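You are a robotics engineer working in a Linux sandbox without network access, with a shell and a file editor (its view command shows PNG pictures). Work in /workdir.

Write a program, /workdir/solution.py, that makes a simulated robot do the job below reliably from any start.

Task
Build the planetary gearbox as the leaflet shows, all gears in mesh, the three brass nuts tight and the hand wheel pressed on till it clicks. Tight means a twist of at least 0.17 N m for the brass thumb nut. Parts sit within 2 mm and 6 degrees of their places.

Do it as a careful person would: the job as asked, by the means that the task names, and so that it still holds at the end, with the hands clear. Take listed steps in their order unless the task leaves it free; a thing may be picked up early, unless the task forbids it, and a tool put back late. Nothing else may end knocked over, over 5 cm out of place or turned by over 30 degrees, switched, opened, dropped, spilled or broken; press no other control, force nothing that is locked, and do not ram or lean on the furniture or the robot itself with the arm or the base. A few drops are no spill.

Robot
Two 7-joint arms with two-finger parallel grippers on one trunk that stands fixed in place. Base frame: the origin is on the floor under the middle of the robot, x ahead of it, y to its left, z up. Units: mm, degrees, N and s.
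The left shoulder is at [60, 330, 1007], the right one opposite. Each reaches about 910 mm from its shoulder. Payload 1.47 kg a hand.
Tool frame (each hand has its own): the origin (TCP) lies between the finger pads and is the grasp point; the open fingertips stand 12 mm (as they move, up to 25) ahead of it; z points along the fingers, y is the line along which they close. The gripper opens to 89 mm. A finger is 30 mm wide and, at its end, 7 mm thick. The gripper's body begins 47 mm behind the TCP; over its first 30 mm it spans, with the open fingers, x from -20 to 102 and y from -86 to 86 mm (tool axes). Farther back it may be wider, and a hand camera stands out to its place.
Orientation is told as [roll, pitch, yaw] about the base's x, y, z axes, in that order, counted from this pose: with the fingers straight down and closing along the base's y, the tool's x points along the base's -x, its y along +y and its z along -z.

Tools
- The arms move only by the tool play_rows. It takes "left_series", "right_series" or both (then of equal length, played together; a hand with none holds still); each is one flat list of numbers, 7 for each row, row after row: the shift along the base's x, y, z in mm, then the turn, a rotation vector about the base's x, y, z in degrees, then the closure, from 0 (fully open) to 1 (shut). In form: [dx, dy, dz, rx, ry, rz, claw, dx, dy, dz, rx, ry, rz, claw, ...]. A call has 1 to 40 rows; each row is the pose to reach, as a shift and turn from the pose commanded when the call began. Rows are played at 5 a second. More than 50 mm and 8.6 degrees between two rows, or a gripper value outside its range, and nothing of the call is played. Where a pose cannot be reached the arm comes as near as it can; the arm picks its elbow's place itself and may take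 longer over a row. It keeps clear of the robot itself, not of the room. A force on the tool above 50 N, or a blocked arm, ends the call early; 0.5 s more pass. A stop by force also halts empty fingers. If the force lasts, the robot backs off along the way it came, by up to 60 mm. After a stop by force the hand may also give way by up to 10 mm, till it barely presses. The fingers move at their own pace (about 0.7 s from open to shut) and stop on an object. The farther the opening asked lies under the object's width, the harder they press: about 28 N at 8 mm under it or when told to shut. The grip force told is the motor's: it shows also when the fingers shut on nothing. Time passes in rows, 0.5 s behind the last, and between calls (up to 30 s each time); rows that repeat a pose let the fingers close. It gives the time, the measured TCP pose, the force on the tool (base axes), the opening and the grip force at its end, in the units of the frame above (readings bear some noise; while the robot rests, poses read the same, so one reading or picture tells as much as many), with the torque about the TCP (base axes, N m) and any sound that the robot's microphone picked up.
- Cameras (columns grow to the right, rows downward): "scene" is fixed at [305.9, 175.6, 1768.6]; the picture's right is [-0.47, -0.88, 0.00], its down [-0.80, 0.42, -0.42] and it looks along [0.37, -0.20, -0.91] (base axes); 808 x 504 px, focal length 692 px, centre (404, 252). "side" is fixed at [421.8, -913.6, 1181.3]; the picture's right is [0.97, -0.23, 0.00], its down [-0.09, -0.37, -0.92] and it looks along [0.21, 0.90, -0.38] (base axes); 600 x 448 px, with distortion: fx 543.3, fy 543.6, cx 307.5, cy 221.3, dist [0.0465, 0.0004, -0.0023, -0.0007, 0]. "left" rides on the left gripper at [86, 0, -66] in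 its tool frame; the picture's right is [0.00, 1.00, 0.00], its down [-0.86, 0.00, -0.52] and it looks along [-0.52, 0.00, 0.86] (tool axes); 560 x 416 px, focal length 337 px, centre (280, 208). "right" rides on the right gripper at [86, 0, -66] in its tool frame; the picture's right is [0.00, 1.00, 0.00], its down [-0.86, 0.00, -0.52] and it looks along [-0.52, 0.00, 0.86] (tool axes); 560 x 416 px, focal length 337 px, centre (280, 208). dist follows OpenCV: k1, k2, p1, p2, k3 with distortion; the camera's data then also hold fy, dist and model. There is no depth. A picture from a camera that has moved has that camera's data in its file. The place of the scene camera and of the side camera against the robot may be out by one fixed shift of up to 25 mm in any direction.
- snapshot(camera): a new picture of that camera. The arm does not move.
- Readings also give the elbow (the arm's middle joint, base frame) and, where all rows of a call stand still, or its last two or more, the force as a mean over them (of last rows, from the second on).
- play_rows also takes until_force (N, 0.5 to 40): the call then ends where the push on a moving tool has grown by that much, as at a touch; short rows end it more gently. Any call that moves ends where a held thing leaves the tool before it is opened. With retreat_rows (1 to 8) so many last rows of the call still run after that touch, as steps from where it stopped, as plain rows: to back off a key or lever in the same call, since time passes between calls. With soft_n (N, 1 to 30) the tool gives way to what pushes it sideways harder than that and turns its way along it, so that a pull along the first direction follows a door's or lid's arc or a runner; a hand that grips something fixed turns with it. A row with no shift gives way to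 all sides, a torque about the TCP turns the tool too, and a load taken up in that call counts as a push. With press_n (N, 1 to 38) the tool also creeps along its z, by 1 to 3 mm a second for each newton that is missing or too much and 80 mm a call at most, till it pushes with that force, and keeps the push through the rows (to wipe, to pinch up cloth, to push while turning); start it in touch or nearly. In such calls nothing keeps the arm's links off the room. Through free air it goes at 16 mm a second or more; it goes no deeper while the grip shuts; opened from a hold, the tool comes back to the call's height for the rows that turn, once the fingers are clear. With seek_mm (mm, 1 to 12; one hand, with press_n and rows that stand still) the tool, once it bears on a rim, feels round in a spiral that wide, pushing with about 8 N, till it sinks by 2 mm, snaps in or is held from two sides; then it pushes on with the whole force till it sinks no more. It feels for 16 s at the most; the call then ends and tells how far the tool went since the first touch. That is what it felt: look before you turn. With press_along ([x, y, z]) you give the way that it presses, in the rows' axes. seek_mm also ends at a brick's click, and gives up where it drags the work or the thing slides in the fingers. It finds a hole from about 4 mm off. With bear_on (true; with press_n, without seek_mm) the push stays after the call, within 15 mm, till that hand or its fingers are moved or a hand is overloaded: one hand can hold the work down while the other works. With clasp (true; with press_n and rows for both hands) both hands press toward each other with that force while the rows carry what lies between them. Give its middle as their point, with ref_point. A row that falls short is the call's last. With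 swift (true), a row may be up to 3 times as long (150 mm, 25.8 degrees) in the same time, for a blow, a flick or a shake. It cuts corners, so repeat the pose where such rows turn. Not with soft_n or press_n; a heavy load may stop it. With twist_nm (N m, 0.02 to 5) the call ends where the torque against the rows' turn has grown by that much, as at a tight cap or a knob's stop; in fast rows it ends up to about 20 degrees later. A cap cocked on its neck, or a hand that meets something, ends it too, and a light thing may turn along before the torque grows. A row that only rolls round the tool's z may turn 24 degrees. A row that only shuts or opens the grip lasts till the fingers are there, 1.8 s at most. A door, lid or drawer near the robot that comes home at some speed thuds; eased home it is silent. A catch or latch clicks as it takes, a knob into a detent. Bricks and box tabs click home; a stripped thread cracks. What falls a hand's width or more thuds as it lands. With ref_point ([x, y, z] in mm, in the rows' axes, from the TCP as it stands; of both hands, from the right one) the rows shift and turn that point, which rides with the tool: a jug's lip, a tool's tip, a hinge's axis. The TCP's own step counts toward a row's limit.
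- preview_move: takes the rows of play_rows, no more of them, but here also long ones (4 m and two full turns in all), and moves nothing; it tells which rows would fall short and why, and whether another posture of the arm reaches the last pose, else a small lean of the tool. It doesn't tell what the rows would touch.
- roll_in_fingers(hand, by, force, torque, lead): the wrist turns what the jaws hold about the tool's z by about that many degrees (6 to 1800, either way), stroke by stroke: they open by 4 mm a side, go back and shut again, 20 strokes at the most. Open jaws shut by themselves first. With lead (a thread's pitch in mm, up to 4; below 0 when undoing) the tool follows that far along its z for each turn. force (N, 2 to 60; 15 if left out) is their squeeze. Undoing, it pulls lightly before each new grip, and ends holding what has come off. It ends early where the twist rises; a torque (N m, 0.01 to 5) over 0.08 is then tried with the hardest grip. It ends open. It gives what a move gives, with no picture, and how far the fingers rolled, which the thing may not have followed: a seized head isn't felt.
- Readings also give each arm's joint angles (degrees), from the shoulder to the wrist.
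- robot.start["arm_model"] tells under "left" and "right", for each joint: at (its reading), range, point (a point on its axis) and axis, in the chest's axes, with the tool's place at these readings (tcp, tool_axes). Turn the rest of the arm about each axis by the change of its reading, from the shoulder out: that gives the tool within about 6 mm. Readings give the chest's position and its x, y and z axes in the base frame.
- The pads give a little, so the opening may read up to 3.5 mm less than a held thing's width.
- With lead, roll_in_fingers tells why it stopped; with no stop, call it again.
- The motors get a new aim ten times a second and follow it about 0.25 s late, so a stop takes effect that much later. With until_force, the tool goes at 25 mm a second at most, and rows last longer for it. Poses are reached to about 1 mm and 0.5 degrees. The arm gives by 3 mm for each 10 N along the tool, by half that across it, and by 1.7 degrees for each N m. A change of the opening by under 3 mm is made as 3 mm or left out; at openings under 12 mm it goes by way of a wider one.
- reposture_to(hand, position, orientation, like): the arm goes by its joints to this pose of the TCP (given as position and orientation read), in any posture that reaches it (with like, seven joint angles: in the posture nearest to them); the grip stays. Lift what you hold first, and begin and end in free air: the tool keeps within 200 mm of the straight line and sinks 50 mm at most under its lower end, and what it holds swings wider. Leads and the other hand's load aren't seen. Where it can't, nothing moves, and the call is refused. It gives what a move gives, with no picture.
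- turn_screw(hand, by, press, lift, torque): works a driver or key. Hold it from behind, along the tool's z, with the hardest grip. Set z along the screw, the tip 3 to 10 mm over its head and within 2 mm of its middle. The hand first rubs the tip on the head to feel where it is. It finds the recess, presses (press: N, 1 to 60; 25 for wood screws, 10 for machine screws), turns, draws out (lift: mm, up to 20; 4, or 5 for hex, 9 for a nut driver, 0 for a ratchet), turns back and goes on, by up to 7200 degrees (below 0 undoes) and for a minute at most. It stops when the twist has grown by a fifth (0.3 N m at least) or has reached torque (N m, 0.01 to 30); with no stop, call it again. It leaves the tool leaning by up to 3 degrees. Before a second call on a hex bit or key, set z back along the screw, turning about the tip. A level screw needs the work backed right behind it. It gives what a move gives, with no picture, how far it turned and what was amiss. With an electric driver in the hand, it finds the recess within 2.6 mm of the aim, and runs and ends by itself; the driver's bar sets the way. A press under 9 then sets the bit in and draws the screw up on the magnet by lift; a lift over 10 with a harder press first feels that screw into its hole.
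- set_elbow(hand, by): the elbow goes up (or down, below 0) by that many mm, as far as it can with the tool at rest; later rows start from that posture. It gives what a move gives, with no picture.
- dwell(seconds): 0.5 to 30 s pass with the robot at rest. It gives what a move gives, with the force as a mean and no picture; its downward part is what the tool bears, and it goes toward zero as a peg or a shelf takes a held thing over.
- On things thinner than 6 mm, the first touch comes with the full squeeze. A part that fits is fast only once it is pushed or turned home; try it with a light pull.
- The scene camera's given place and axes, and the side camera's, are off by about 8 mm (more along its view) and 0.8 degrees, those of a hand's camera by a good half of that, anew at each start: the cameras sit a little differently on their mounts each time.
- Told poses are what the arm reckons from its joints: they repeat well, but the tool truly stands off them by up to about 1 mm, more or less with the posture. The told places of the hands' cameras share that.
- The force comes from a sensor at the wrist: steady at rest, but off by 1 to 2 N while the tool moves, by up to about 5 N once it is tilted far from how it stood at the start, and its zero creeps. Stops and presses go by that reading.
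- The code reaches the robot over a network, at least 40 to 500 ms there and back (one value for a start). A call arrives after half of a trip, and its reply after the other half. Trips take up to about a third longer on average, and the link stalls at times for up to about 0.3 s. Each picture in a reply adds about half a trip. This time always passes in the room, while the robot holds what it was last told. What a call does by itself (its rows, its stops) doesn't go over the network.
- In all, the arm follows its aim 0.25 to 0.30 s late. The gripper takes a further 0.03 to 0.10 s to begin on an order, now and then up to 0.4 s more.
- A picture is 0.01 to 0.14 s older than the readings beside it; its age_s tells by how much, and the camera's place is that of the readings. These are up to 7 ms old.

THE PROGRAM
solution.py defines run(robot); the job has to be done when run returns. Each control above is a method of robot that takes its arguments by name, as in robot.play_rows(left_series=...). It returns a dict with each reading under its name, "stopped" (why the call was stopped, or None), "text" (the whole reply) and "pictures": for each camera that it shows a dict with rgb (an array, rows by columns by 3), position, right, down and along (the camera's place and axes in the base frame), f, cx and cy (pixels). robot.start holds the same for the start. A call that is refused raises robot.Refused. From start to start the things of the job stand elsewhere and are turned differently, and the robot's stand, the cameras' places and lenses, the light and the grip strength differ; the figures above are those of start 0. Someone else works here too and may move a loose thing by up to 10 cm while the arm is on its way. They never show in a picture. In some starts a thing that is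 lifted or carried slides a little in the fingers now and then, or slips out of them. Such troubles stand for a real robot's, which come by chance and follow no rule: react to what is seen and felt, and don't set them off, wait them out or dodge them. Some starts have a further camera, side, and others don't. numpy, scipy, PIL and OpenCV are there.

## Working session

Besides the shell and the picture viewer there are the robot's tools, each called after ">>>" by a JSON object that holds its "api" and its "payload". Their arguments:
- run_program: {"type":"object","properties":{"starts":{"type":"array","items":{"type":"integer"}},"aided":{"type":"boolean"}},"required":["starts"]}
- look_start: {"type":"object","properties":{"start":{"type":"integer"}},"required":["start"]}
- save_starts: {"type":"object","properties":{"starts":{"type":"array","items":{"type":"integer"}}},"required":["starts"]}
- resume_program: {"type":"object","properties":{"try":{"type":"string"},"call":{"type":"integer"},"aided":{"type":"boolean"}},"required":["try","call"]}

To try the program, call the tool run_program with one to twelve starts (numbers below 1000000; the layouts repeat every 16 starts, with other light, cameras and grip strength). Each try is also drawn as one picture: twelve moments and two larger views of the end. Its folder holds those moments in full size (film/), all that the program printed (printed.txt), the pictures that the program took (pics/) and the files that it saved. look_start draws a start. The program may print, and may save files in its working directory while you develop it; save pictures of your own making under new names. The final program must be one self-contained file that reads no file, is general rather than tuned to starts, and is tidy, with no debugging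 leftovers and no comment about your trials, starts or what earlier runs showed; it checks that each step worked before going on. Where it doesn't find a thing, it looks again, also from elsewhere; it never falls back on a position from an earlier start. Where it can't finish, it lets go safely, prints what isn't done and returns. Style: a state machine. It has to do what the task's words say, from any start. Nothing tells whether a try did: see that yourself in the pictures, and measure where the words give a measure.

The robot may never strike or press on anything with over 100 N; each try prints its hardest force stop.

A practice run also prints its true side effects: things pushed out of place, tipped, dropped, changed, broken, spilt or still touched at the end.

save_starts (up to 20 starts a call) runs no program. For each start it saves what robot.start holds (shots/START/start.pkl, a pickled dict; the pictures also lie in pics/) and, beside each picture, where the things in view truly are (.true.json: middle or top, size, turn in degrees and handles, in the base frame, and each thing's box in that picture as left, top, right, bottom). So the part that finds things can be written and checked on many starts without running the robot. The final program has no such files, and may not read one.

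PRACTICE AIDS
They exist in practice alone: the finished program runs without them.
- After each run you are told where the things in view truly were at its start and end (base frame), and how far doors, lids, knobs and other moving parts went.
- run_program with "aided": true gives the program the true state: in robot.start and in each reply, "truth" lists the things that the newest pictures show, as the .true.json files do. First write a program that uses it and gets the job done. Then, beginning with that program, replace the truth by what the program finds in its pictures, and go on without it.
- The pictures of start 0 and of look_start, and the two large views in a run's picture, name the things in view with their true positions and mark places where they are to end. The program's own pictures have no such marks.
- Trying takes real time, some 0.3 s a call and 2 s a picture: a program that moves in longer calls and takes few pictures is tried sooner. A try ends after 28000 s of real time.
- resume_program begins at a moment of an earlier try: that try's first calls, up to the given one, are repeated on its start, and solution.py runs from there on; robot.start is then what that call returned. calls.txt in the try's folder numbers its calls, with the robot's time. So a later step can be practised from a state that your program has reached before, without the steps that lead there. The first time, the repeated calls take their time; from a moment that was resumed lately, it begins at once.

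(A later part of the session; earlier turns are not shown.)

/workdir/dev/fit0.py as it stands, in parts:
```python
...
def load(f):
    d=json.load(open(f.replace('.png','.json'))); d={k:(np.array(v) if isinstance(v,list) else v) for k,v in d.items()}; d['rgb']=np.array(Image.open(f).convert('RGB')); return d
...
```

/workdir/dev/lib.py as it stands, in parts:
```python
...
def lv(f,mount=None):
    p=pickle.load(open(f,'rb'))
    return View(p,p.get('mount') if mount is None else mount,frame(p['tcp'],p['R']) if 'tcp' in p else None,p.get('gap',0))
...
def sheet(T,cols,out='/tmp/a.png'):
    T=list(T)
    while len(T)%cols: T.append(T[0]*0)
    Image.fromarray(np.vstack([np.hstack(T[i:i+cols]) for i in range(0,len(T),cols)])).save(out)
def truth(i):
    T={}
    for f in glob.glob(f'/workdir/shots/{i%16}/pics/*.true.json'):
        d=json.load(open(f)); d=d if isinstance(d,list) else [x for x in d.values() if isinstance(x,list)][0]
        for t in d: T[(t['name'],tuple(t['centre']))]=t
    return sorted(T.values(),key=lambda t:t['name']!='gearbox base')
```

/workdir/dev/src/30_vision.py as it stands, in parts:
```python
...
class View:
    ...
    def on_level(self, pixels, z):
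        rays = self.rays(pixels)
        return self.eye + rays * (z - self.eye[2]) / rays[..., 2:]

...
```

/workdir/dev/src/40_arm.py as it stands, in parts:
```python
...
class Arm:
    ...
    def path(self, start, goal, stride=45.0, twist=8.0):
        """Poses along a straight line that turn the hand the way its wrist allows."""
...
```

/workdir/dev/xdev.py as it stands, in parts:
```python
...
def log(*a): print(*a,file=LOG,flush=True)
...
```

```bash
cd /workdir/dev/src; cat 50_bench.py 55_grasp.py; cd ..; cat lib.py xdev.py mk.sh
```

```text
# ---------------------------------------------------------------- what lies on the bench

BOARD_THICKNESS = 14.0
LEAFLET_SLOPE = np.tan(np.radians(28))
BOX_ALLOWANCE = vec(0.8, 0.8, 1, 1, 2, 2, 2.5, 2.5, 2.5, 2.5, 2.5, 2.5, 6, 8, 6)
BOX_CORNERS = np.array(list(itertools.product((0.0, 1.0), repeat=3)))


class Thing:
    """A part, or some other thing, where it was last seen; doubt is how far off that may be."""

    def __init__(self, shape, pose, doubt=0.0):
        self.shape = shape
        self.pose = pose
        self.doubt = doubt

    @property
    def middle(self):
        return self.shape.middle(self.pose)


class Bench:
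    """The board, the gearbox as far as it is built, and the loose things around it."""

    def __init__(self, board, half):
        self.board = board
        self.half = half
        self.base = None
        self.built = []
        self.things = []

    @property
    def level(self):
        return self.board[2, 3]

    def inside(self, points):
        """How far points lie inside the board's outline."""
        return (self.half - abs(carry(inverse(self.board), points)[..., :2])).min(-1)

    def floor(self, points):
        return np.where(self.inside(points) > 0, self.level, self.level - BOARD_THICKNESS)

    def gearbox(self):
        return [self.base] + [Thing(shape, self.base.pose @ seat) for shape, seat in self.built]

    def around(self, without=None):
        return [thing for thing in self.gearbox() + self.things if thing is not without]

    def blockers(self, place, without=None):
        """What may hide something at a place, as (shape, pose)."""
        return [(thing.shape, thing.pose) for thing in self.around(without)
                if thing.doubt < 1 and norm((thing.middle - place)[:2]) < 70 + thing.shape.radius]

    def cloud(self, place, reach, without=None):
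        """Points on everything near a place, each with its doubt as a fourth column."""
        (x, y), step = self.half, 3.0
        rim = [(u, s * y, z) for u in np.arange(-x, x, step) for s in (1, -1) for z in (0, -7)]
        rim += [(s * x, v, z) for v in np.arange(-y, y, step) for s in (1, -1) for z in (0, -7)]
        clouds = [np.c_[carry(self.board, np.array(rim)), np.zeros(len(rim))]]
        for thing in self.around(without):
            points = carry(thing.pose, thing.shape.skin)
            clouds.append(np.c_[points, np.full(len(points), thing.doubt)])
        cloud = np.vstack(clouds)
        return cloud[norm(cloud[:, :2] - place[:2], axis=1) < reach]

    def clearance(self, tool, gap, cloud, load=None):
        """How much more room than it needs the hand has, with a box for its load if it has one."""
        boxes, allowance = gripper_boxes(round(gap)), BOX_ALLOWANCE
        if load is not None:
            boxes, allowance = np.vstack([boxes, load[None]]), np.r_[allowance, 1.0]
        corners = carry(tool, boxes[:, :1] + BOX_CORNERS * (boxes[:, 1:] - boxes[:, :1]))
        local = carry(inverse(self.board), corners)
        to_leaflet = self.half[0] + 12 + (local[..., 2] + BOARD_THICKNESS) * LEAFLET_SLOPE - local[..., 0]
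        to_leaflet = np.where(abs(local[..., 1]) < self.half[1] - 25, to_leaflet, to_leaflet + 150)
        room = (np.minimum(corners[..., 2] - self.floor(corners), to_leaflet).min(1) - allowance).min()
        cloud = cloud[cloud[:, 2] > corners[..., 2].min() - 25]
        if room > 0 and len(cloud):
            points = carry(inverse(tool), cloud[:, :3]).astype(np.float32)
            for (low, high), needed in zip(boxes.astype(np.float32), allowance):
                outside = np.maximum(np.maximum(low - points, points - high), 0)
                room = min(room, (np.sqrt((outside * outside).sum(1)) - cloud[:, 3]).min() - needed)
        return room

    def route(self, arm, goal, gap, load=None, without=None):
        """Poses that lift the hand, take it across no higher than it has to be, and lower it on the goal."""
        margin, least = (15, 55) if load is None else (9, 18)
        line = [arm.aim] + arm.path(arm.aim, goal, 22.0)
        cloud = self.cloud((arm.aim[:3, 3] + goal[:3, 3]) / 2, norm((goal - arm.aim)[:2, 3]) / 2 + 170, without)
        depth = gripper_boxes(round(gap))[0] if load is None else load
        lifts = []
        for pose in line:
            near = cloud[norm(cloud[:, :2] - pose[:2, 3], axis=1) < 150]
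            bottom = carry(pose, depth[0] + BOX_CORNERS * (depth[1] - depth[0]))[:, 2].min()
            lift = max(0, self.level + least - bottom)
            while lift < 200 and self.clearance(arm.within_reach(shifted(pose, UP * lift)), gap, near, load) < margin:
                lift += 10
            lifts.append(lift)
        spacing = abs(np.arange(len(line))[:, None] - np.arange(len(line)))
        lifts = (np.array(lifts) - 12 * np.maximum(spacing - 2, 0)).max(1)
        raised = [arm.within_reach(shifted(pose, UP * lift)) for pose, lift in zip(line, lifts)]
        corners = [arm.aim] + raised + [goal]
        return [pose for a, b in zip(corners, corners[1:]) for pose in arm.path(a, b, 30.0, 8.3)]

    def viewpoints(self, arm, target, distance):
        """Poses, one for each side it can be seen from, in which the open hand looks at a target."""
        cloud, poses = self.cloud(target, 220), []
        for side in range(-135, 136, 45):
            for farther, lean in sorted(itertools.product((0, 25, 50, 80), range(0, 41, 5)), key=sum):
                pose = arm.viewpoint(target, distance + farther, arm.azimuth(target) + side, arm.lean(target, lean))
                if arm.reaches(pose) and self.clearance(pose, WIDEST, cloud) > 12:
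                    poses.append(pose)
                    break
        return poses

    def free_spots(self, arm, shape, near, without=None, keep_off=()):
        """Places within easy reach of an arm where a part can be set down, the best first."""
        grid = np.array([(x, y, 0.0) for x in np.arange(35 - self.half[0], self.half[0], 12)
                         for y in np.arange(-self.half[1] - 130, self.half[1] + 131, 12)])
        spots = carry(self.board, grid)
        spots[:, 2] = self.floor(spots)
        spots = spots[norm((spots - arm.shoulder)[:, :2], axis=1) < 680]
        room = abs(self.inside(spots)) + 8
        for thing in self.around(without) + list(keep_off):
            away = norm((spots - thing.pose[:3, 3])[:, :2], axis=1) - thing.shape.radius - thing.doubt
            room = np.minimum(room, away - (12 if thing.shape is BASE else 0))
        room -= shape.radius
        merit = np.minimum(room, 40) - 0.03 * norm(spots - near, axis=1) - 12 * (spots[:, 2] < self.level - 1)
        chosen = []
        for k in np.argsort(-merit):
            if room[k] > 10 and len(chosen) < 3 and all(norm(spots[k] - spot) > 40 for spot in chosen):
                chosen.append(spots[k])
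        return chosen
# ---------------------------------------------------------------- how the parts are held


class Grip:
    """The round band by which a part is taken, and how it is best held for fitting."""

    def __init__(self, width, band, tips, every=15, first=0, topples=0):
        self.width = width
        self.band = band
        self.middle = sum(band) / 2
        self.depth = self.middle - tips
        self.angles = np.arange(first, 360, every)
        self.topples = topples

    @property
    def opening(self):
        return min(WIDEST, self.width + 9)

    def tool(self, angle, pitch, across, depth):
        """The tool's pose in the part's frame, the band's middle lying across and deep in the pads."""
        axes = turn(UP * angle) @ turn((0, -pitch, 0)) @ HANGING
        return frame(UP * self.middle - axes @ vec(across, 0, fingertip(self.width) - depth), axes)

    def is_firm(self, pitch, across, depth):
        """Whether enough of the band lies on the pads."""
        along = np.linspace(*self.band, 25) - self.middle
        x, z = across + along * np.sin(np.radians(pitch)), depth + along * np.cos(np.radians(pitch))
        length = self.band[1] - self.band[0]
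        return np.mean((abs(x) < 13.5) & (z > 0) & (z < 30)) * length >= min(0.8 * length, 4.2)


# "tips" is the fingertips' height on the part, "topples" the tilt from which it still falls upright.
GRIPS = {
    BASE: Grip(80.8, (27, 36), tips=25, every=60),
    LARGE_BEARING: Grip(31.7, (0, 8), tips=3.0, topples=35),
    SMALL_BEARING: Grip(21.6, (0, 7), tips=2.3, topples=35),
    OUTPUT_CARRIER: Grip(58.1, (19.4, 24.2), tips=18.0, every=10),
    MIDDLE_CARRIER: Grip(58.1, (12.3, 17.1), tips=11.0, every=10),
    PLANET: Grip(24.2, (0, 11), tips=2.3, every=30, first=15, topples=30),
    SUN: Grip(7.8, (14, 48), tips=24.0),
    RING: Grip(80.8, (0, 18), tips=5.0, every=60, topples=20),
    COVER: Grip(31.6, (6, 15), tips=7.3, topples=20),
    NUT: Grip(23.6, (4.9, 14.2), tips=5.5),
    SPACER: Grip(14.8, (0, 10), tips=2.3, topples=15),
    WHEEL: Grip(46.0, (10.2, 19.5), tips=9.0, every=30, first=15),
}
ACROSS = (0, 3, -3, 5, -5, 8, -8, 10.5, -10.5)


def load_box(shape, held):
    points = carry(held, shape.skin)
    return np.array([points.min(0), points.max(0)])


def backed_off(tool, distance):
    return shifted(tool, -distance * tool[:3, 2])


def grasps(bench, arm, thing, pitches, depths, accept):
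    """The best grasp of a thing that accept(held) approves of, as (cost, tool pose, accept's answer)."""
    grip, shape = GRIPS[thing.shape], thing.shape
    own = carry(thing.pose, shape.skin[norm(shape.skin[:, :2], axis=1) > grip.width / 2 + 1])
    cloud = np.vstack([bench.cloud(thing.middle, 170, thing), np.c_[own, np.zeros(len(own))]])
    options = []
    for angle, pitch in itertools.product(grip.angles, pitches):
        tool = thing.pose @ grip.tool(angle, pitch, 0, grip.depth)
        slant, roll = 180 - tilt_of(tool), abs(90 - angle_between(tool[:3, 1], UP))
        if slant < 62 and arm.reaches(tool) and arm.reaches(shifted(backed_off(tool, 35), UP * 15), 6):
            side = abs(wrap(bearing_of(tool[:3, 0]) - arm.azimuth(tool[:3, 3])))
            cost = 0.03 * abs(pitch) + 0.02 * slant + 0.04 * roll + 0.003 * side + 8 / arm.spare_reach(tool)
            options += [(cost + 0.06 * abs(across) + 0.25 * abs(deeper), angle, pitch, across, grip.depth + deeper)
                        for across in ACROSS for deeper in depths
                        if grip.is_firm(pitch, across, grip.depth + deeper)]
    best = None
    for cost, *option in sorted(options):
        if best and cost > best[0]:
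            break
        tool = thing.pose @ grip.tool(*option)
        room = 4.0
        for pose, gap in ((tool, grip.width), (tool, grip.opening), (backed_off(tool, 15), grip.opening),
                          (backed_off(tool, 35), grip.opening)):
            room = min(room, bench.clearance(pose, gap, cloud)) if room > 0 else room
        answer = accept(inverse(grip.tool(*option))) if room > 0 else None
        if answer is not None:
            cost += 0.3 * (4 - room) + answer[0]
            if best is None or cost < best[0]:
                best = (cost, tool, answer[1])
    return best


def best_seat(bench, arm, shape, held, seats, rise, cloud):
    """Of the seats that are all the same to the gearbox, the easiest for the hand, as (cost, seat)."""
    grip, best = GRIPS[shape], None
    tools = [(bench.base.pose @ seat @ inverse(held), seat) for seat in seats]
    sides = [abs(wrap(bearing_of(tool[:3, 0]) - arm.azimuth(tool[:3, 3]))) for tool, _ in tools]
    for k in np.argsort(sides):
        tool, seat = tools[k]
        cost = 0.004 * sides[k] + 15 / max(arm.spare_reach(tool), 1)
        if (best and cost > best[0]) or not (arm.reaches(tool) and arm.reaches(shifted(tool, UP * 70), 6)):
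            continue
        room = min(bench.clearance(shifted(tool, UP * (rise + up)), gap, cloud)
                   for up, gap in ((0, grip.width), (0, grip.opening), (12, grip.opening)))
        if room > 0 and (best is None or cost + 0.3 * max(0, 3 - room) < best[0]):
            best = (cost + 0.3 * max(0, 3 - room), seat)
    return best


def best_rest(bench, arm, shape, held, spots, without):
    """How to set a held part down upright on one of the spots, as (cost, tool pose)."""
    grip = GRIPS[shape]
    pitch = np.degrees(np.arctan2(held[0, 2], -held[2, 2]))
    for rank, spot in enumerate(spots):
        cloud = bench.cloud(spot, 170, without)
        for left, drop in itertools.product(np.arange(0, grip.topples + 1, 5), (0, 1.5, 3)[:3 if grip.topples else 1]):
            for side in (0, 45, -45, 90, -90, 130, -130):
                upright = turn(-swing_to(tool_axes(0) @ held[:3, 2])) @ tool_axes(0)
                tool = frame(axes=turn(UP * (arm.azimuth(spot) + side)) @ upright @ turn((0, -np.sign(pitch) * left, 0)))
                tool = shifted(tool, (spot - shape.middle(tool @ held)) * FLAT)
                tool = shifted(tool, UP * (spot[2] + drop - shape.lowest(tool @ held)))
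                if not (arm.reaches(tool) and arm.reaches(shifted(backed_off(tool, 30), UP * 20))):
                    continue
                if all(bench.clearance(tool, gap, cloud) > 0 for gap in (grip.width, grip.opening)):
                    return 0.3 * rank + 0.04 * left + 0.4 * drop, tool
                if bench.clearance(tool, grip.width, cloud[:0]) < 0:
                    break
    return None
"""dev: load the sources as one module"""
import glob,pickle,sys,os,time,json
for _f in sorted(glob.glob('/workdir/dev/src/*.py')): exec(compile(open(_f).read(),_f,'exec'))
from PIL import Image
np.set_printoptions(suppress=True,precision=2,linewidth=200)
def lv(f,mount=None):
    p=pickle.load(open(f,'rb'))
    return View(p,p.get('mount') if mount is None else mount,frame(p['tcp'],p['R']) if 'tcp' in p else None,p.get('gap',0))
def ps(T): return f"{T[:3,3].round(2)} h{heading_of(T):.1f} t{tilt_of(T):.1f}"
def crop(v,c,half,size,items=(),others=(),text='',gam=0.75):
    sc=size/(2*half); c=v.project(np.array(c,float)); M=np.array([[sc,0,sc*(half-c[0])],[0,sc,sc*(half-c[1])]])
    im=cv2.warpAffine(v.rgb,M,(size,size),flags=cv2.INTER_CUBIC); im=(255*(im/255.)**gam).astype(np.uint8)
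    for k,(sh,T) in enumerate(items):
        for q in v.outline(sh,T,[o for o in list(items)+list(others) if o[1] is not T])[1]@M[:,:2].T+M[:,2]: cv2.circle(im,(int(q[0]*4),int(q[1]*4)),3,[(255,0,255),(0,255,0),(0,255,255)][k%3],-1,cv2.LINE_AA,2)
    cv2.putText(im,text,(3,12),0,0.42,(255,255,0),1); return im
def sheet(T,cols,out='/tmp/a.png'):
    T=list(T)
    while len(T)%cols: T.append(T[0]*0)
    Image.fromarray(np.vstack([np.hstack(T[i:i+cols]) for i in range(0,len(T),cols)])).save(out)
def truth(i):
    T={}
    for f in glob.glob(f'/workdir/shots/{i%16}/pics/*.true.json'):
        d=json.load(open(f)); d=d if isinstance(d,list) else [x for x in d.values() if isinstance(x,list)][0]
        for t in d: T[(t['name'],tuple(t['centre']))]=t
    return sorted(T.values(),key=lambda t:t['name']!='gearbox base')
# ---- dev helpers
import pickle, traceback
np.set_printoptions(suppress=True, precision=2, linewidth=200)
LOG=open('log.txt','w')
def log(*a): print(*a,file=LOG,flush=True)
def ps(T): return f"{T[:3,3].round(2)} h{heading_of(T):.1f} t{tilt_of(T):.1f}"
def st(a,tag,text=False):
    r=a.reply; log(f"  {tag} t{r['clock']} p{a.pose[:3,3]} F{a.force} M{a.reading('moment')} g{a.gap}/{a.reading('gripper_force')}",(r['stopped'] or '')[:60],{k:v for k,v in r.items() if not k.startswith(('left','right','chest','stopped','text','clock','pict','truth','arm_model'))} or '')
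    if text: log('    TEXT',r['text'].split('left_position')[0][:420].replace('\n',' | '))
def shot(a,tag):
    p=a.robot.snapshot(camera=a.side)['pictures'][a.side]; T=a.pose
    pickle.dump(dict(p,tcp=T[:3,3],R=T[:3,:3],gap=a.gap,mount=a.mount),open(tag+'.pkl','wb')); return View(p,a.mount,T,a.gap)
def view_of(a,target,dist,rho,spare=12):
    for lean in range(0,50,2):
        T=a.viewpoint(target,dist,a.azimuth(target)+rho,a.lean(target,lean))
        if a.reaches(T,spare,155): return T
def grasp_pose(part,width,zt,angle,beta=0,dx=0):
    """tool pose for a part pose"""
    Rr=turn(UP*angle)@turn((0,-beta,0))@HANGING
    return part@frame(UP*zt-Rr@vec(dx,0,fingertip(width)),Rr)
def settle_at(a,T,tag=''):
    goal=T
    for k in range(3):
        a.follow(a.path(a.aim,shifted(goal,UP*5))+a.path(shifted(goal,UP*5),goal,2.5))
        e=(T[:3,3]-a.pose[:3,3])*FLAT
        log('   err',(T[:3,3]-a.pose[:3,3]),rotvec_of(T[:3,:3]@a.pose[:3,:3].T))
        if norm(e)<0.3: break
        goal=shifted(goal,e)
def locate(a,shape,guess,tag,rhos=(0,70),slack=LEVEL,dist=150,scan=None):
    c=shape.middle(guess); V=[]
    for k,rho in enumerate(rhos):
        a.travel(view_of(a,c,dist,rho),890,89); V.append(shot(a,f'{tag}{k}'))
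    H=[fit(shape,guess@spin(s),V,slack,spans=(10,6,4,3,2,2)) for s in (scan or [0])]
    S=[support(shape,h,V) for h in H]; P=H[int(np.argmax(S))]
    log(tag,'found',ps(P),'sup',round(max(S),2),'moved',P[:3,3]-guess[:3,3]); return P
def pick(a,part,width,zt,angle,beta=0,dx=0,clear=12):
    G=grasp_pose(part,width,zt,angle,beta,dx); log('  grasp reach',a.reaches(G),round(a.spare_reach(G)))
    a.travel(shifted(G,UP*40),890,min(89,width+clear)); a.move(shifted(G,UP*4),until_force=8); settle_at(a,G)
    a.set_fingers(max(0,width-12)); st(a,'closed'); held=inverse(a.pose)@part
    a.shift(UP*30,stride=10); st(a,'lifted'); a.raise_elbow(); return held
def inhand(a,shape,held,v):
    P=fit(shape,v.tool@held,[v],vec(3,.3,1.5,.3,4,4),spans=(5,3,2,2),basis=v.tool[:3,:3]); h=inverse(v.tool)@P
    log('  inhand d',shape.middle(h)-shape.middle(held),rotvec_of(h[:3,:3]@held[:3,:3].T),'sup',round(support(shape,P,[v]),2)); return h
def best_angle(a,angles,c,want=0): return min(angles,key=lambda x:abs(wrap(x-a.azimuth(c)-want)))
def put(a,shape,held,P,clear=10):
    G=P@inverse(held); a.travel(shifted(G,UP*12),max(800,G[2,3]+40)); a.move(shifted(G,-UP*4),stride=3,until_force=4); st(a,'put'); log('  put dz',(a.pose@held)[2,3]-P[2,3])
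    a.set_fingers(a.gap+clear); a.shift(UP*60)
def resume(robot):
    for k,v in STATE['start'].items(): robot.start.setdefault(k,v)
    if 'left' not in robot.start.get('pictures',{}) or 'right' not in robot.start['pictures']:
        robot.start['pictures']={c:robot.snapshot(camera=c)['pictures'][c] for c in ('left','right')}
    A=Arm(robot,'left'),Arm(robot,'right')
    for a in A: a.mount=np.array(STATE[a.side][0]); a.level=STATE[a.side][1]; a.base=np.array(STATE[a.side][2])
    T={}
    for t in STATE['truth']: T.setdefault(t['name'],[]).append(t)
    def guess(a,n,k=0): t=T[n][k]; return frame((*t['centre'][:2],(754 if t['foot_top_z'][0]>745 else 740)+a.level-754),join(t['yaw']))
    return (*A,guess)
def seat(a,shape,held,rel,entry,tag,ref=None,others=(),force=6,deep=3):
    """rel: target in base frame, or function of a view"""
    P=a.base@rel; G=P@inverse(held); log(tag,'seat reach',a.reaches(G),round(a.spare_reach(G)))
    a.travel(shifted(G,UP*(entry+8)),905+shape.height*0); v=shot(a,tag+'_hov')
    held=inhand(a,shape,held,v); B=fit(BASE,a.base,[v],vec(3,3,.05,.02,.02,2),spans=(4,3,2,2),others=[(shape,v.tool@held)]+[(s,a.base@r) for s,r in others]); log('  base',ps(B),round(support(BASE,B,[v],[(shape,v.tool@held)]+[(s,a.base@r) for s,r in others]),2))
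    P=B@rel; G=P@inverse(held); settle_at(a,shifted(G,UP*(entry+1.5)))
    a.shift(-UP*(entry+1.5+deep),stride=1.5,until_force=force); st(a,'down'); log('  rel now',ps(inverse(B)@a.pose@held),'want',ps(rel)); a.B=B
    return held
def push(a,z,rel_xy,gap,heading,force=20):
    G=frame(carry(a.base,vec(*rel_xy,z+fingertip(gap)+4)),tool_axes(heading)); a.move(shifted(G,UP*10),gap); a.move(G)
    a.shift(-UP*20,stride=1.5,until_force=force); st(a,'push'); log('  tip z',a.pose[2,3]-fingertip(a.gap)-a.level)
#!/bin/sh
# mk.sh expfile : build a dev solution.py
cd /workdir/dev; cat src/[1-4]*.py xdev.py "$@" > ../solution.py; python3 -c "compile(open('/workdir/solution.py').read(),'s','exec')"
```

View /workdir/start0/pics/000_scene.png

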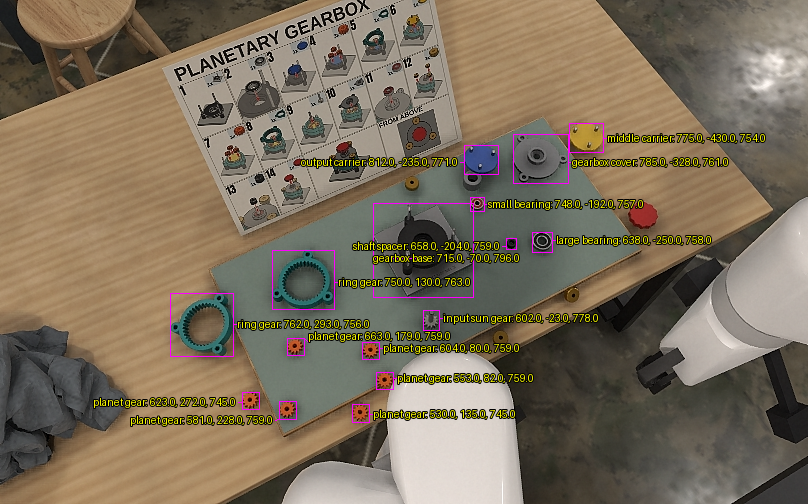

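```bash
cd /workdir; ls runs; ls runs/008_start16 runs/009_start0 runs/012_start0 shots/0 shots/0/pics; cat dev/exp1.py dev/exp2.py dev/exp3.py; cat dev/m_board.py; cat dev/state0.py | cut -c1-600
```

```text
002_start0
003_start0
004_start0
005_start0
006_start0
007_start0
008_start16
008_start17
008_start18
008_start19
008_start20
008_start21
008_start22
008_start23
009_start0
010_start0
011_start0
012_start0
runs/008_start16:
calls.txt
film
film.png
left_c0.pkl
left_c1.pkl
left_c2.pkl
left_c3.pkl
left_c4.pkl
left_s0.pkl
left_s1.pkl
left_s2.pkl
left_s3.pkl
mount_left.pkl
mount_right.pkl
pics
printed.txt
right_c0.pkl
right_c1.pkl
right_c2.pkl
right_c3.pkl
right_c4.pkl
right_s0.pkl
right_s1.pkl
right_s2.pkl
right_s3.pkl
scene.pkl
solution.py
start.pkl

runs/009_start0:
base0.pkl
base1.pkl
baseL0.pkl
baseL1.pkl
calleft0.pkl
calleft1.pkl
calleft2.pkl
calleft3.pkl
calls.txt
calright0.pkl
calright1.pkl
calright2.pkl
calright3.pkl
film
film.png
log.txt
pics
printed.txt
solution.py
state.pkl
sun0.pkl
sun1.pkl
sunh.pkl

runs/012_start0:
calls.txt
end.pkl
film
film.png
log.txt
pics
printed.txt
solution.py

shots/0:
pics
start.pkl

shots/0/pics:
000_left.json
000_left.png
000_left.true.json
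000_right.json
000_right.png
000_right.true.json
000_scene.json
000_scene.png
000_scene.true.json
000_side.json
000_side.png
000_side.true.json
def run(robot):
    try: go(robot)
    except Exception: log(traceback.format_exc()); print('EXC')
def go(robot):
    T={}
    for t in robot.start['truth']: T.setdefault(t['name'],[]).append(t)
    def guess(n,k=0,z=None): t=T[n][k]; return frame((*t['centre'][:2],z or t['foot_top_z'][0]),join(t['yaw']))
    L,R=Arm(robot,'left'),Arm(robot,'right')
    for a in (L,R): a.reposture(); st(a,'rest'); log(a.reading('joint angles'))
    base=guess('gearbox base'); base[:3,:3]=np.eye(3); lev={}; B={}
    for a,spot in ((L,(650,30+60)),(R,(590,-120))):
        c=base[:3,3]+UP*35; V=[]
        for k,rho in enumerate((-110,0,110)): a.travel(view_of(a,c,215,rho),900,89); V.append(shot(a,f'cal{a.side}{k}'))
        a.travel(a.viewpoint(c,215,a.azimuth(c),a.lean(c,30)),900); V.append(shot(a,f'cal{a.side}3'))
        P,m=calibrate(V,base,np.eye(4)); log(a.side,ps(P),m[:3,3],rotvec_of(m[:3,:3]))
        G=frame((*spot,754+25+8),tool_axes(a.azimuth(vec(*spot,0)))) if a is R else frame((640,130,787),tool_axes(-20))
        a.travel(G,900,0); a.dwell=robot.dwell(seconds=.5); a.shift(-UP*14,stride=1,until_force=2.5); st(a,'touch',True)
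        a.play([a.aim]*2); st(a,'still'); a.shift(-UP*2); st(a,'more'); a.shift(-UP*2); st(a,'more')
        lev[a.side]=z=a.pose[2,3]-25+0.0*abs(a.force[2]); a.shift(UP*60)
        a.mount=m; B[a.side]=P
        a.travel(a.rest_pose(),950); a.raise_elbow()
    pickle.dump((L.mount,R.mount,B),open('state.pkl','wb'))
    # sun out of the way
    a=R; zr=B['right'][2,3]
    P=locate(a,SUN,guess('input sun gear',z=zr),'sun'); ang=best_angle(a,[-90,90],P[:3,3],-90)-heading_of(P)
    held=pick(a,P,7.8,25,ang); held=inhand(a,SUN,held,shot(a,'sunh')); put(a,SUN,held,shifted(P,(-15,-150,0)))
    held=pick(a,B['right'],81,22,0,beta=4,clear=9,dx=0) if 0 else None
    Pb=B['right']; G=grasp_pose(Pb,81,27,0,5); log(a.reaches(G),a.spare_reach(G))
    G=shifted(G,(2,0,0)); a.travel(shifted(G,UP*70),890,89); a.move(G,stride=10,until_force=10); st(a,'atbase'); a.set_fingers(60); st(a,'closed')
    a.shift(UP*10,stride=4); st(a,'lifted'); a.shift(vec(-95,60,0),stride=15); st(a,'carried'); a.shift(-UP*14,stride=2,until_force=10); st(a,'down'); a.set_fingers(89); a.shift(UP*90,stride=15,until_force=10); st(a,'up')
    base=shifted(Pb,(-95,60,0)); P=locate(a,BASE,base,'base',dist=200,slack=FREE); a.travel(a.rest_pose(),950)
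    P=locate(L,BASE,shifted(B['left'],(-95,60,0)),'baseL',dist=200,slack=FREE); L.travel(L.rest_pose(),950)
def run(robot):
    try: go(robot)
    except Exception: log(traceback.format_exc()); print('EXC')
def go(robot):
    L,R,guess=resume(robot); a=R
    for k in range(3):
        P=locate(a,LARGE_BEARING,guess(a,'large bearing'),'lb'); t=[t for t in robot.snapshot(camera='scene')['truth'] if t['name']=='large bearing'][0]; log(t['centre'])
        if norm(P[:2,3]-t['centre'][:2])<4: break
        [x for x in STATE['truth'] if x['name']=='large bearing'][0].update(t)
    P[:3,:3]=np.eye(3); held=pick(a,P,31.7,3.5,0)
    held=seat(a,LARGE_BEARING,held,frame((0,0,27.2)),8,'lb'); a.set_fingers(40); a.shift(UP*30); shot(a,'lb_rel')
    push(a,40,(0,0),14,0,force=8); a.shift(-UP*12,stride=1.5,until_force=20); st(a,'push2'); a.shift(UP*40); shot(a,'lb_pushed')
    g=guess(a,'output carrier'); P=locate(a,OUTPUT_CARRIER,g,'oc',slack=FREE,dist=170)
    ang=best_angle(a,[heading_of(P)+60*k for k in range(6)],P[:3,3])-heading_of(P)
    held=pick(a,P,58.1,18.5,ang,beta=16); held=inhand(a,OUTPUT_CARRIER,held,shot(a,'och'))
    h=best_angle(a,[120*k+ang for k in range(3)],a.base[:3,3])-ang
    held=seat(a,OUTPUT_CARRIER,held,frame((0,0,16.3),join(h)),19,'oc'); a.set_fingers(66); a.shift(UP*50); shot(a,'oc_rel')
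    push(a,45,(0,0),0,0,force=8); a.shift(-UP*12,stride=1.5,until_force=20); st(a,'push2'); a.shift(UP*60); a.travel(a.rest_pose(),950)
    a=L; done=[]
    for i,k in enumerate((5,1,4)):
        C=locate(a,OUTPUT_CARRIER,a.base@frame((0,0,16.3)),f'car{i}',slack=vec(2,2,2,.1,.1,30),scan=(-10,0,10)); crel=inverse(a.base)@C; log('  carrier rel',ps(crel))
        P=locate(a,PLANET,guess(a,'planet gear',k),f'pl{i}',scan=(0,10,20))
        ang=best_angle(a,[heading_of(P)+15+30*k for k in range(12)],P[:3,3])-heading_of(P); held=pick(a,P,24.3,2,ang)
        th=heading_of(crel)+120*i; phi=-2*th+15; th_tool=best_angle(a,[th,th+180],a.base[:3,3])
        h=min([phi+30*k for k in range(-40,40)],key=lambda h:abs(h+ang-th_tool)); rel=frame(polar(PIN_CIRCLE,th,40.5),join(h))
        held=seat(a,PLANET,held,rel,10,f'pl{i}',others=[(OUTPUT_CARRIER,crel)]+done); a.set_fingers(30); a.shift(UP*50); shot(a,f'pl{i}_rel'); done.append((PLANET,rel))
    for k,(s,r) in enumerate(done): Q=locate(a,PLANET,a.base@r,f'chk{k}',slack=vec(2,2,2,.1,.1,30)); log('   rel',ps(inverse(a.base)@Q),'want',ps(r))
    g=guess(a,'ring gear',1); g=g@spin(90)@frame((-6.5,0,0)); P=locate(a,RING,g,'ring',dist=190)
    k=int(np.argmin([abs(wrap(heading_of(P)+60*k-a.azimuth(P[:3,3]))) for k in range(6)])); ang=60*k
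    held=pick(a,P,80.8,5,ang,beta=6,dx=4 if k%2 else -4)
    h=best_angle(a,[120*k+ang for k in range(3)],a.base[:3,3])-ang
    held=seat(a,RING,held,frame((0,0,35.2),join(h)),50,'ring',others=done,force=8); shot(a,'ring_down')
def run(robot):
    try: go(robot)
    except Exception: log(traceback.format_exc()); print('EXC')
def go(robot):
    L,R,guess=resume(robot); a=R; a.opening=19.7; G=a.pose; st(a,'start')
    def back(off):
        a.shift(UP*12); a.aim=a.pose; settle_at(a,shifted(G,vec(*off,0)))
    for off in ((0,0),(0.3,0.5),(1.5,0)):
        back(off); a.shift(-UP*8,stride=0.4,until_force=4); st(a,f'slow{off}')
        back(off); a.play([a.aim]*6,press_n=5); st(a,f'press{off}')
        back(off); a.play([a.aim]*6,press_n=6,seek_mm=3); st(a,f'seek{off}'); log('   ',[l for l in a.reply['text'].split('\n') if not l.startswith(('left','right','chest','clock'))])
        back(off); A=a.aim; a.play([shifted(A,polar(0.9,72*k,-0.4*k)) for k in range(1,22)],until_force=6); st(a,f'wiggle{off}')
    back((0,0)); shot(a,'end')
from lib import *
for s in (16,17,18,19,20,21,23):
    d=f'/workdir/runs/008_start{s}'; b=truth(s)[0]['centre']; out=[]
    for side in ('left','right'):
        V=[lv(f'{d}/{side}_c{k}.pkl') for k in range(5)]
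        P,m=calibrate(V,frame((b[0],b[1],754)),np.eye(4),spans=(16,12,9,6,4,3,2,2,2)); pickle.dump(m,open(f'{d}/mount_{side}.pkl','wb'))
        v=lv(f'{d}/{side}_s3.pkl',m); g=np.log(cv2.GaussianBlur(v.rgb.astype(np.float32),(0,0),0.8)+6); u=g[...,0]-g[...,1]; sg=1 if side=='left' else -1
        def prof(pts,z,im=u):
            uv=v.project(np.concatenate([pts,np.full(pts.shape[:2]+(1,),z)],-1)).astype(np.float32); return np.median(cv2.remap(im,uv[...,0],uv[...,1],cv2.INTER_LINEAR),0)
        def edge(t,p): k=np.argmax(abs(p[4:]-p[:-4])); return t[k+2]
        ys=b[1]+sg*np.arange(130,230,3.); t=np.arange(530,570,.25); f=edge(t,prof(np.stack(np.meshgrid(t,ys),-1),754))
        t=np.arange(825,862,.25); bk=edge(t,prof(np.stack(np.meshgrid(t,ys),-1),754))
        t=np.arange(495,528,.25); te=edge(t,prof(np.stack(np.meshgrid(t,ys),-1),740,g[...,1].copy()))
        t=b[1]+sg*np.arange(295,340,.25); e=edge(t,prof(np.stack(np.meshgrid(t,np.arange(660,840,3.))[::-1],-1),754))
        out+=[f,bk,te,e-b[1]]
    print(s,b[:2],out)
STATE={'left': ([[0.9999134881446784, -0.008692869178186572, -0.009871689409238972, -0.18841773055000058], [0.008596258462669376, 0.9999151533003047, -0.009787264217876504, 3.4250368177088375], [0.009955931236430555, 0.00970155790986553, 0.9999033749354669, -2.9507139301154837], [0.0, 0.0, 0.0, 1.0]], 754.1, [[0.9999890432702395, 0.004639040458889494, 0.0006266123934941832, 620.6992985354507], [-0.004640936617307473, 0.9999845511669085, 0.0030592703101486292, -10.051027820444707], [-0.0006124106343204053, -0.003062144858952411, 0.9999951240991517, 753.4425424525091], [0.0, 0.0, 0.0, 1.0]]), 'r
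```

```bash
cd /workdir/dev; cat > /tmp/v1.py <<'E'
import sys; sys.path.insert(0,'/workdir/dev')
from lib import *
T=[]
for s in range(16):
    p=pickle.load(open(f'/workdir/shots/{s}/start.pkl','rb'))['pictures']['scene']
    T.append(cv2.resize(p['rgb'],(480,300),interpolation=cv2.INTER_AREA)); print(s,p['rgb'].shape,np.round(p['position']),round(p['f']),np.round(p['along'],2))
sheet(T,4)
E
python3 /tmp/v1.py
```

```text
0 (504, 808, 3) [ 306.  176. 1769.] 692 [ 0.37 -0.2  -0.91]
1 (504, 808, 3) [ 380. -258. 1775.] 572 [ 0.22  0.21 -0.95]
2 (504, 808, 3) [ 453.   30. 1790.] 663 [ 0.19 -0.   -0.98]
3 (504, 808, 3) [ 462. -138. 1788.] 692 [ 0.2   0.08 -0.98]
4 (504, 808, 3) [ 456. -230. 1792.] 692 [ 0.22  0.09 -0.97]
5 (504, 808, 3) [ 458.  -45. 1779.] 625 [ 0.19  0.03 -0.98]
6 (504, 808, 3) [ 473.  -89. 1802.] 554 [ 0.13 -0.03 -0.99]
7 (504, 808, 3) [ 487.  -46. 1820.] 637 [ 0.16 -0.04 -0.99]
8 (504, 808, 3) [ 442.   13. 1818.] 692 [ 0.22 -0.05 -0.97]
9 (504, 808, 3) [ 439.   81. 1825.] 690 [ 0.19 -0.02 -0.98]
10 (504, 808, 3) [ 405.  146. 1777.] 536 [ 0.21 -0.06 -0.98]
11 (504, 808, 3) [ 326. -254. 1753.] 688 [ 0.29  0.25 -0.92]
12 (504, 808, 3) [ 458. -313. 1815.] 616 [ 0.18  0.25 -0.95]
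13 (504, 808, 3) [ 481.   98. 1818.] 548 [ 0.1  -0.04 -0.99]
14 (504, 808, 3) [ 367. -148. 1800.] 692 [ 0.31  0.12 -0.94]
15 (504, 808, 3) [ 410.   57. 1723.] 598 [ 0.23 -0.27 -0.94]
```

View /tmp/a.png

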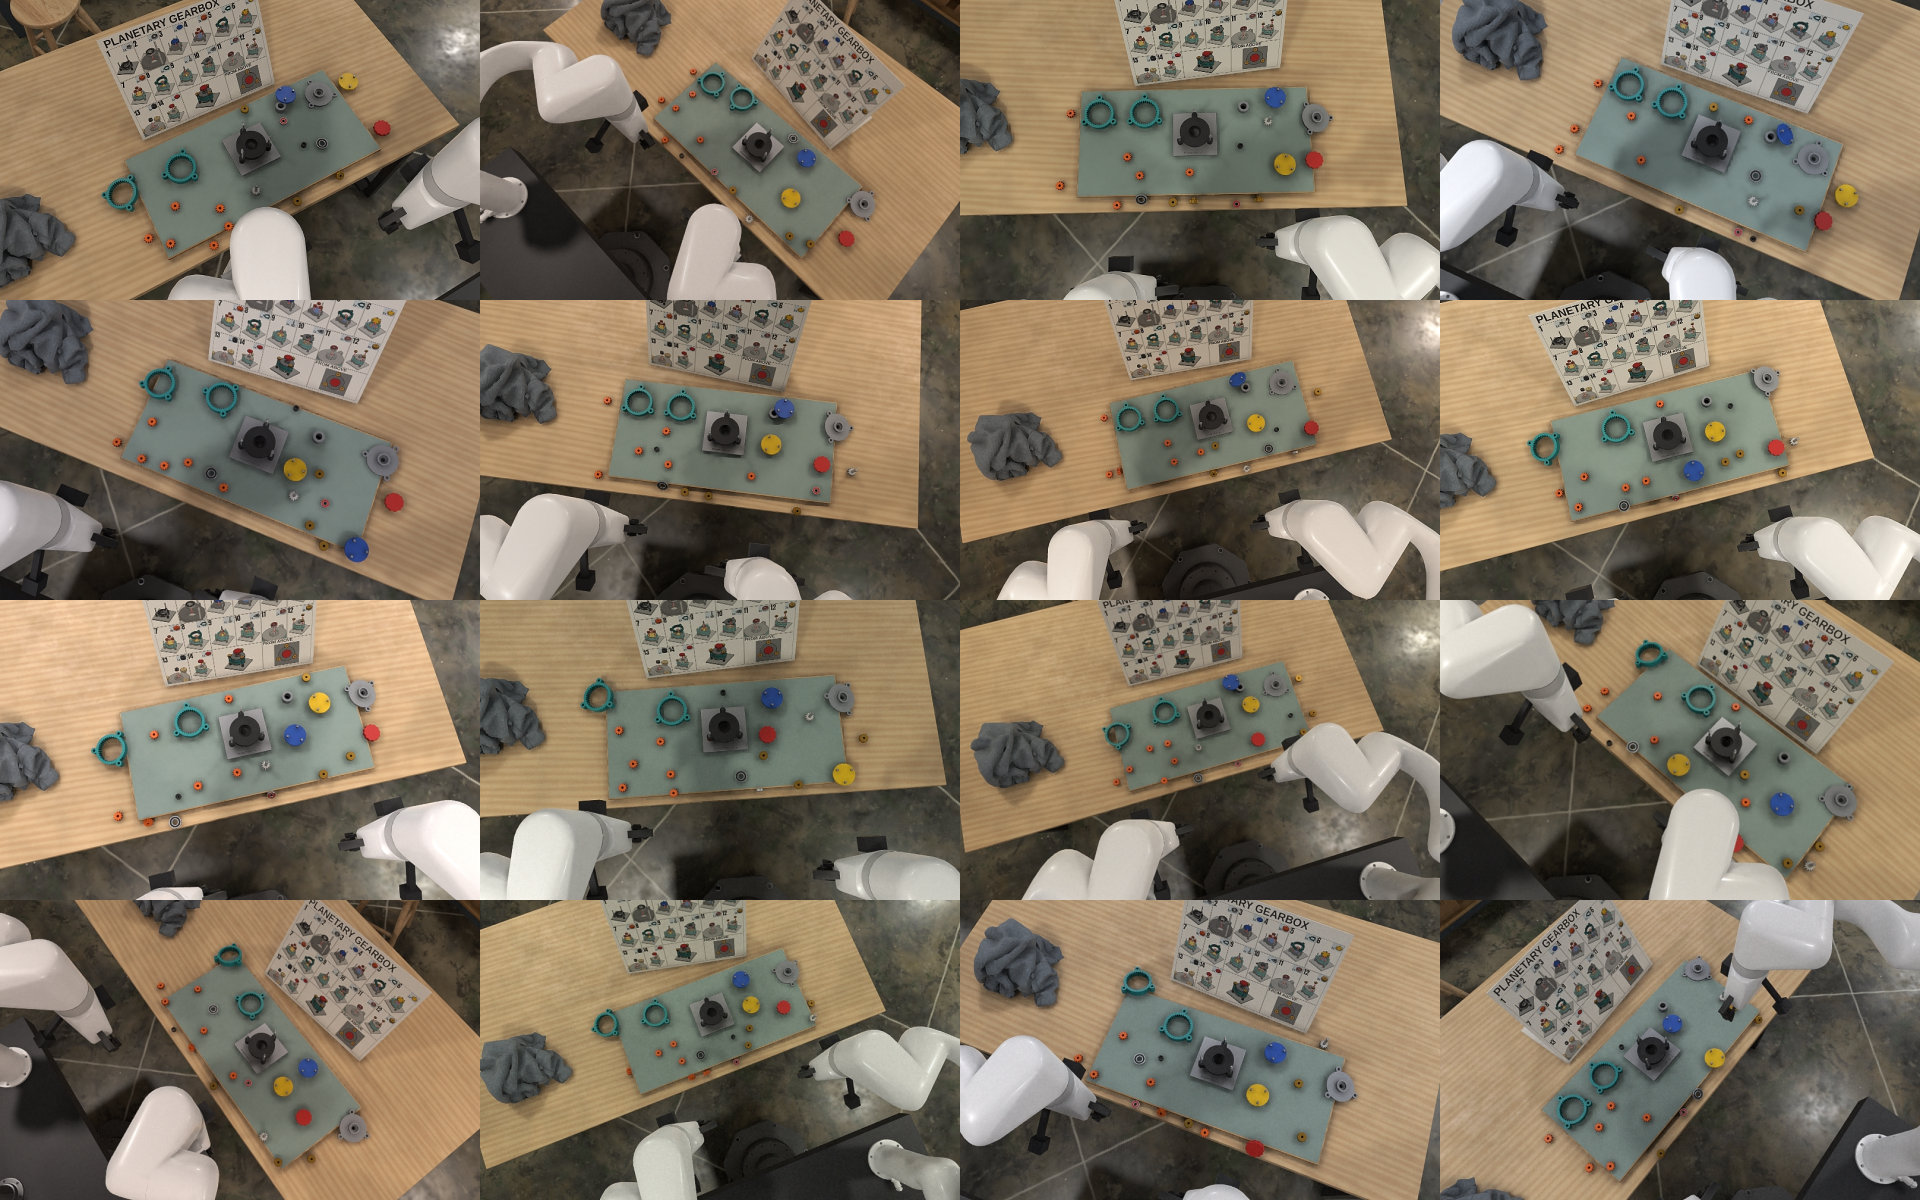

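```bash
cd /workdir/dev; cat > /tmp/v2.py <<'E'
import sys; sys.path.insert(0,'/workdir/dev')
from lib import *
T=[]
for s,side,k in ((16,'right',3),(18,'right',2),(19,'right',1),(21,'left',2)):
    d=f'/workdir/runs/008_start{s}'; m=pickle.load(open(f'{d}/mount_{side}.pkl','rb')); v=lv(f'{d}/{side}_s{k}.pkl',m); b=truth(s)[0]['centre']
    g=np.log(cv2.GaussianBlur(v.rgb.astype(np.float32),(0,0),0.8)+6); c=g[...,[0,2]]-g[...,1:2]
    px=np.stack(np.meshgrid(np.arange(560),np.arange(416)),-1); P=v.on_level(px,754); inb=(abs(P[...,0]-700)<140)&(abs(P[...,1]-b[1])<310)
    c-=np.median(c[inb],0); l=g[...,1]-np.median(g[...,1][inb])
    im=np.stack([128+c[...,0]*300,128+l*60,128+c[...,1]*300],-1).clip(0,255).astype(np.uint8)
    T+=[v.rgb[::-1,::-1].copy(),im[::-1,::-1].copy()]
    print(v.eye,v.axes[:,2])
sheet(T,4)
E
python3 /tmp/v2.py
```

```text
[ 709.25 -377.83 1096.95] [-0. -0. -1.]
[ 707.94  -82.98 1091.66] [ 0. -0. -1.]
[ 382.67 -175.22 1046.84] [ 0.52 -0.07 -0.85]
[ 703.61   91.05 1093.81] [-0.01 -0.   -1.  ]
```

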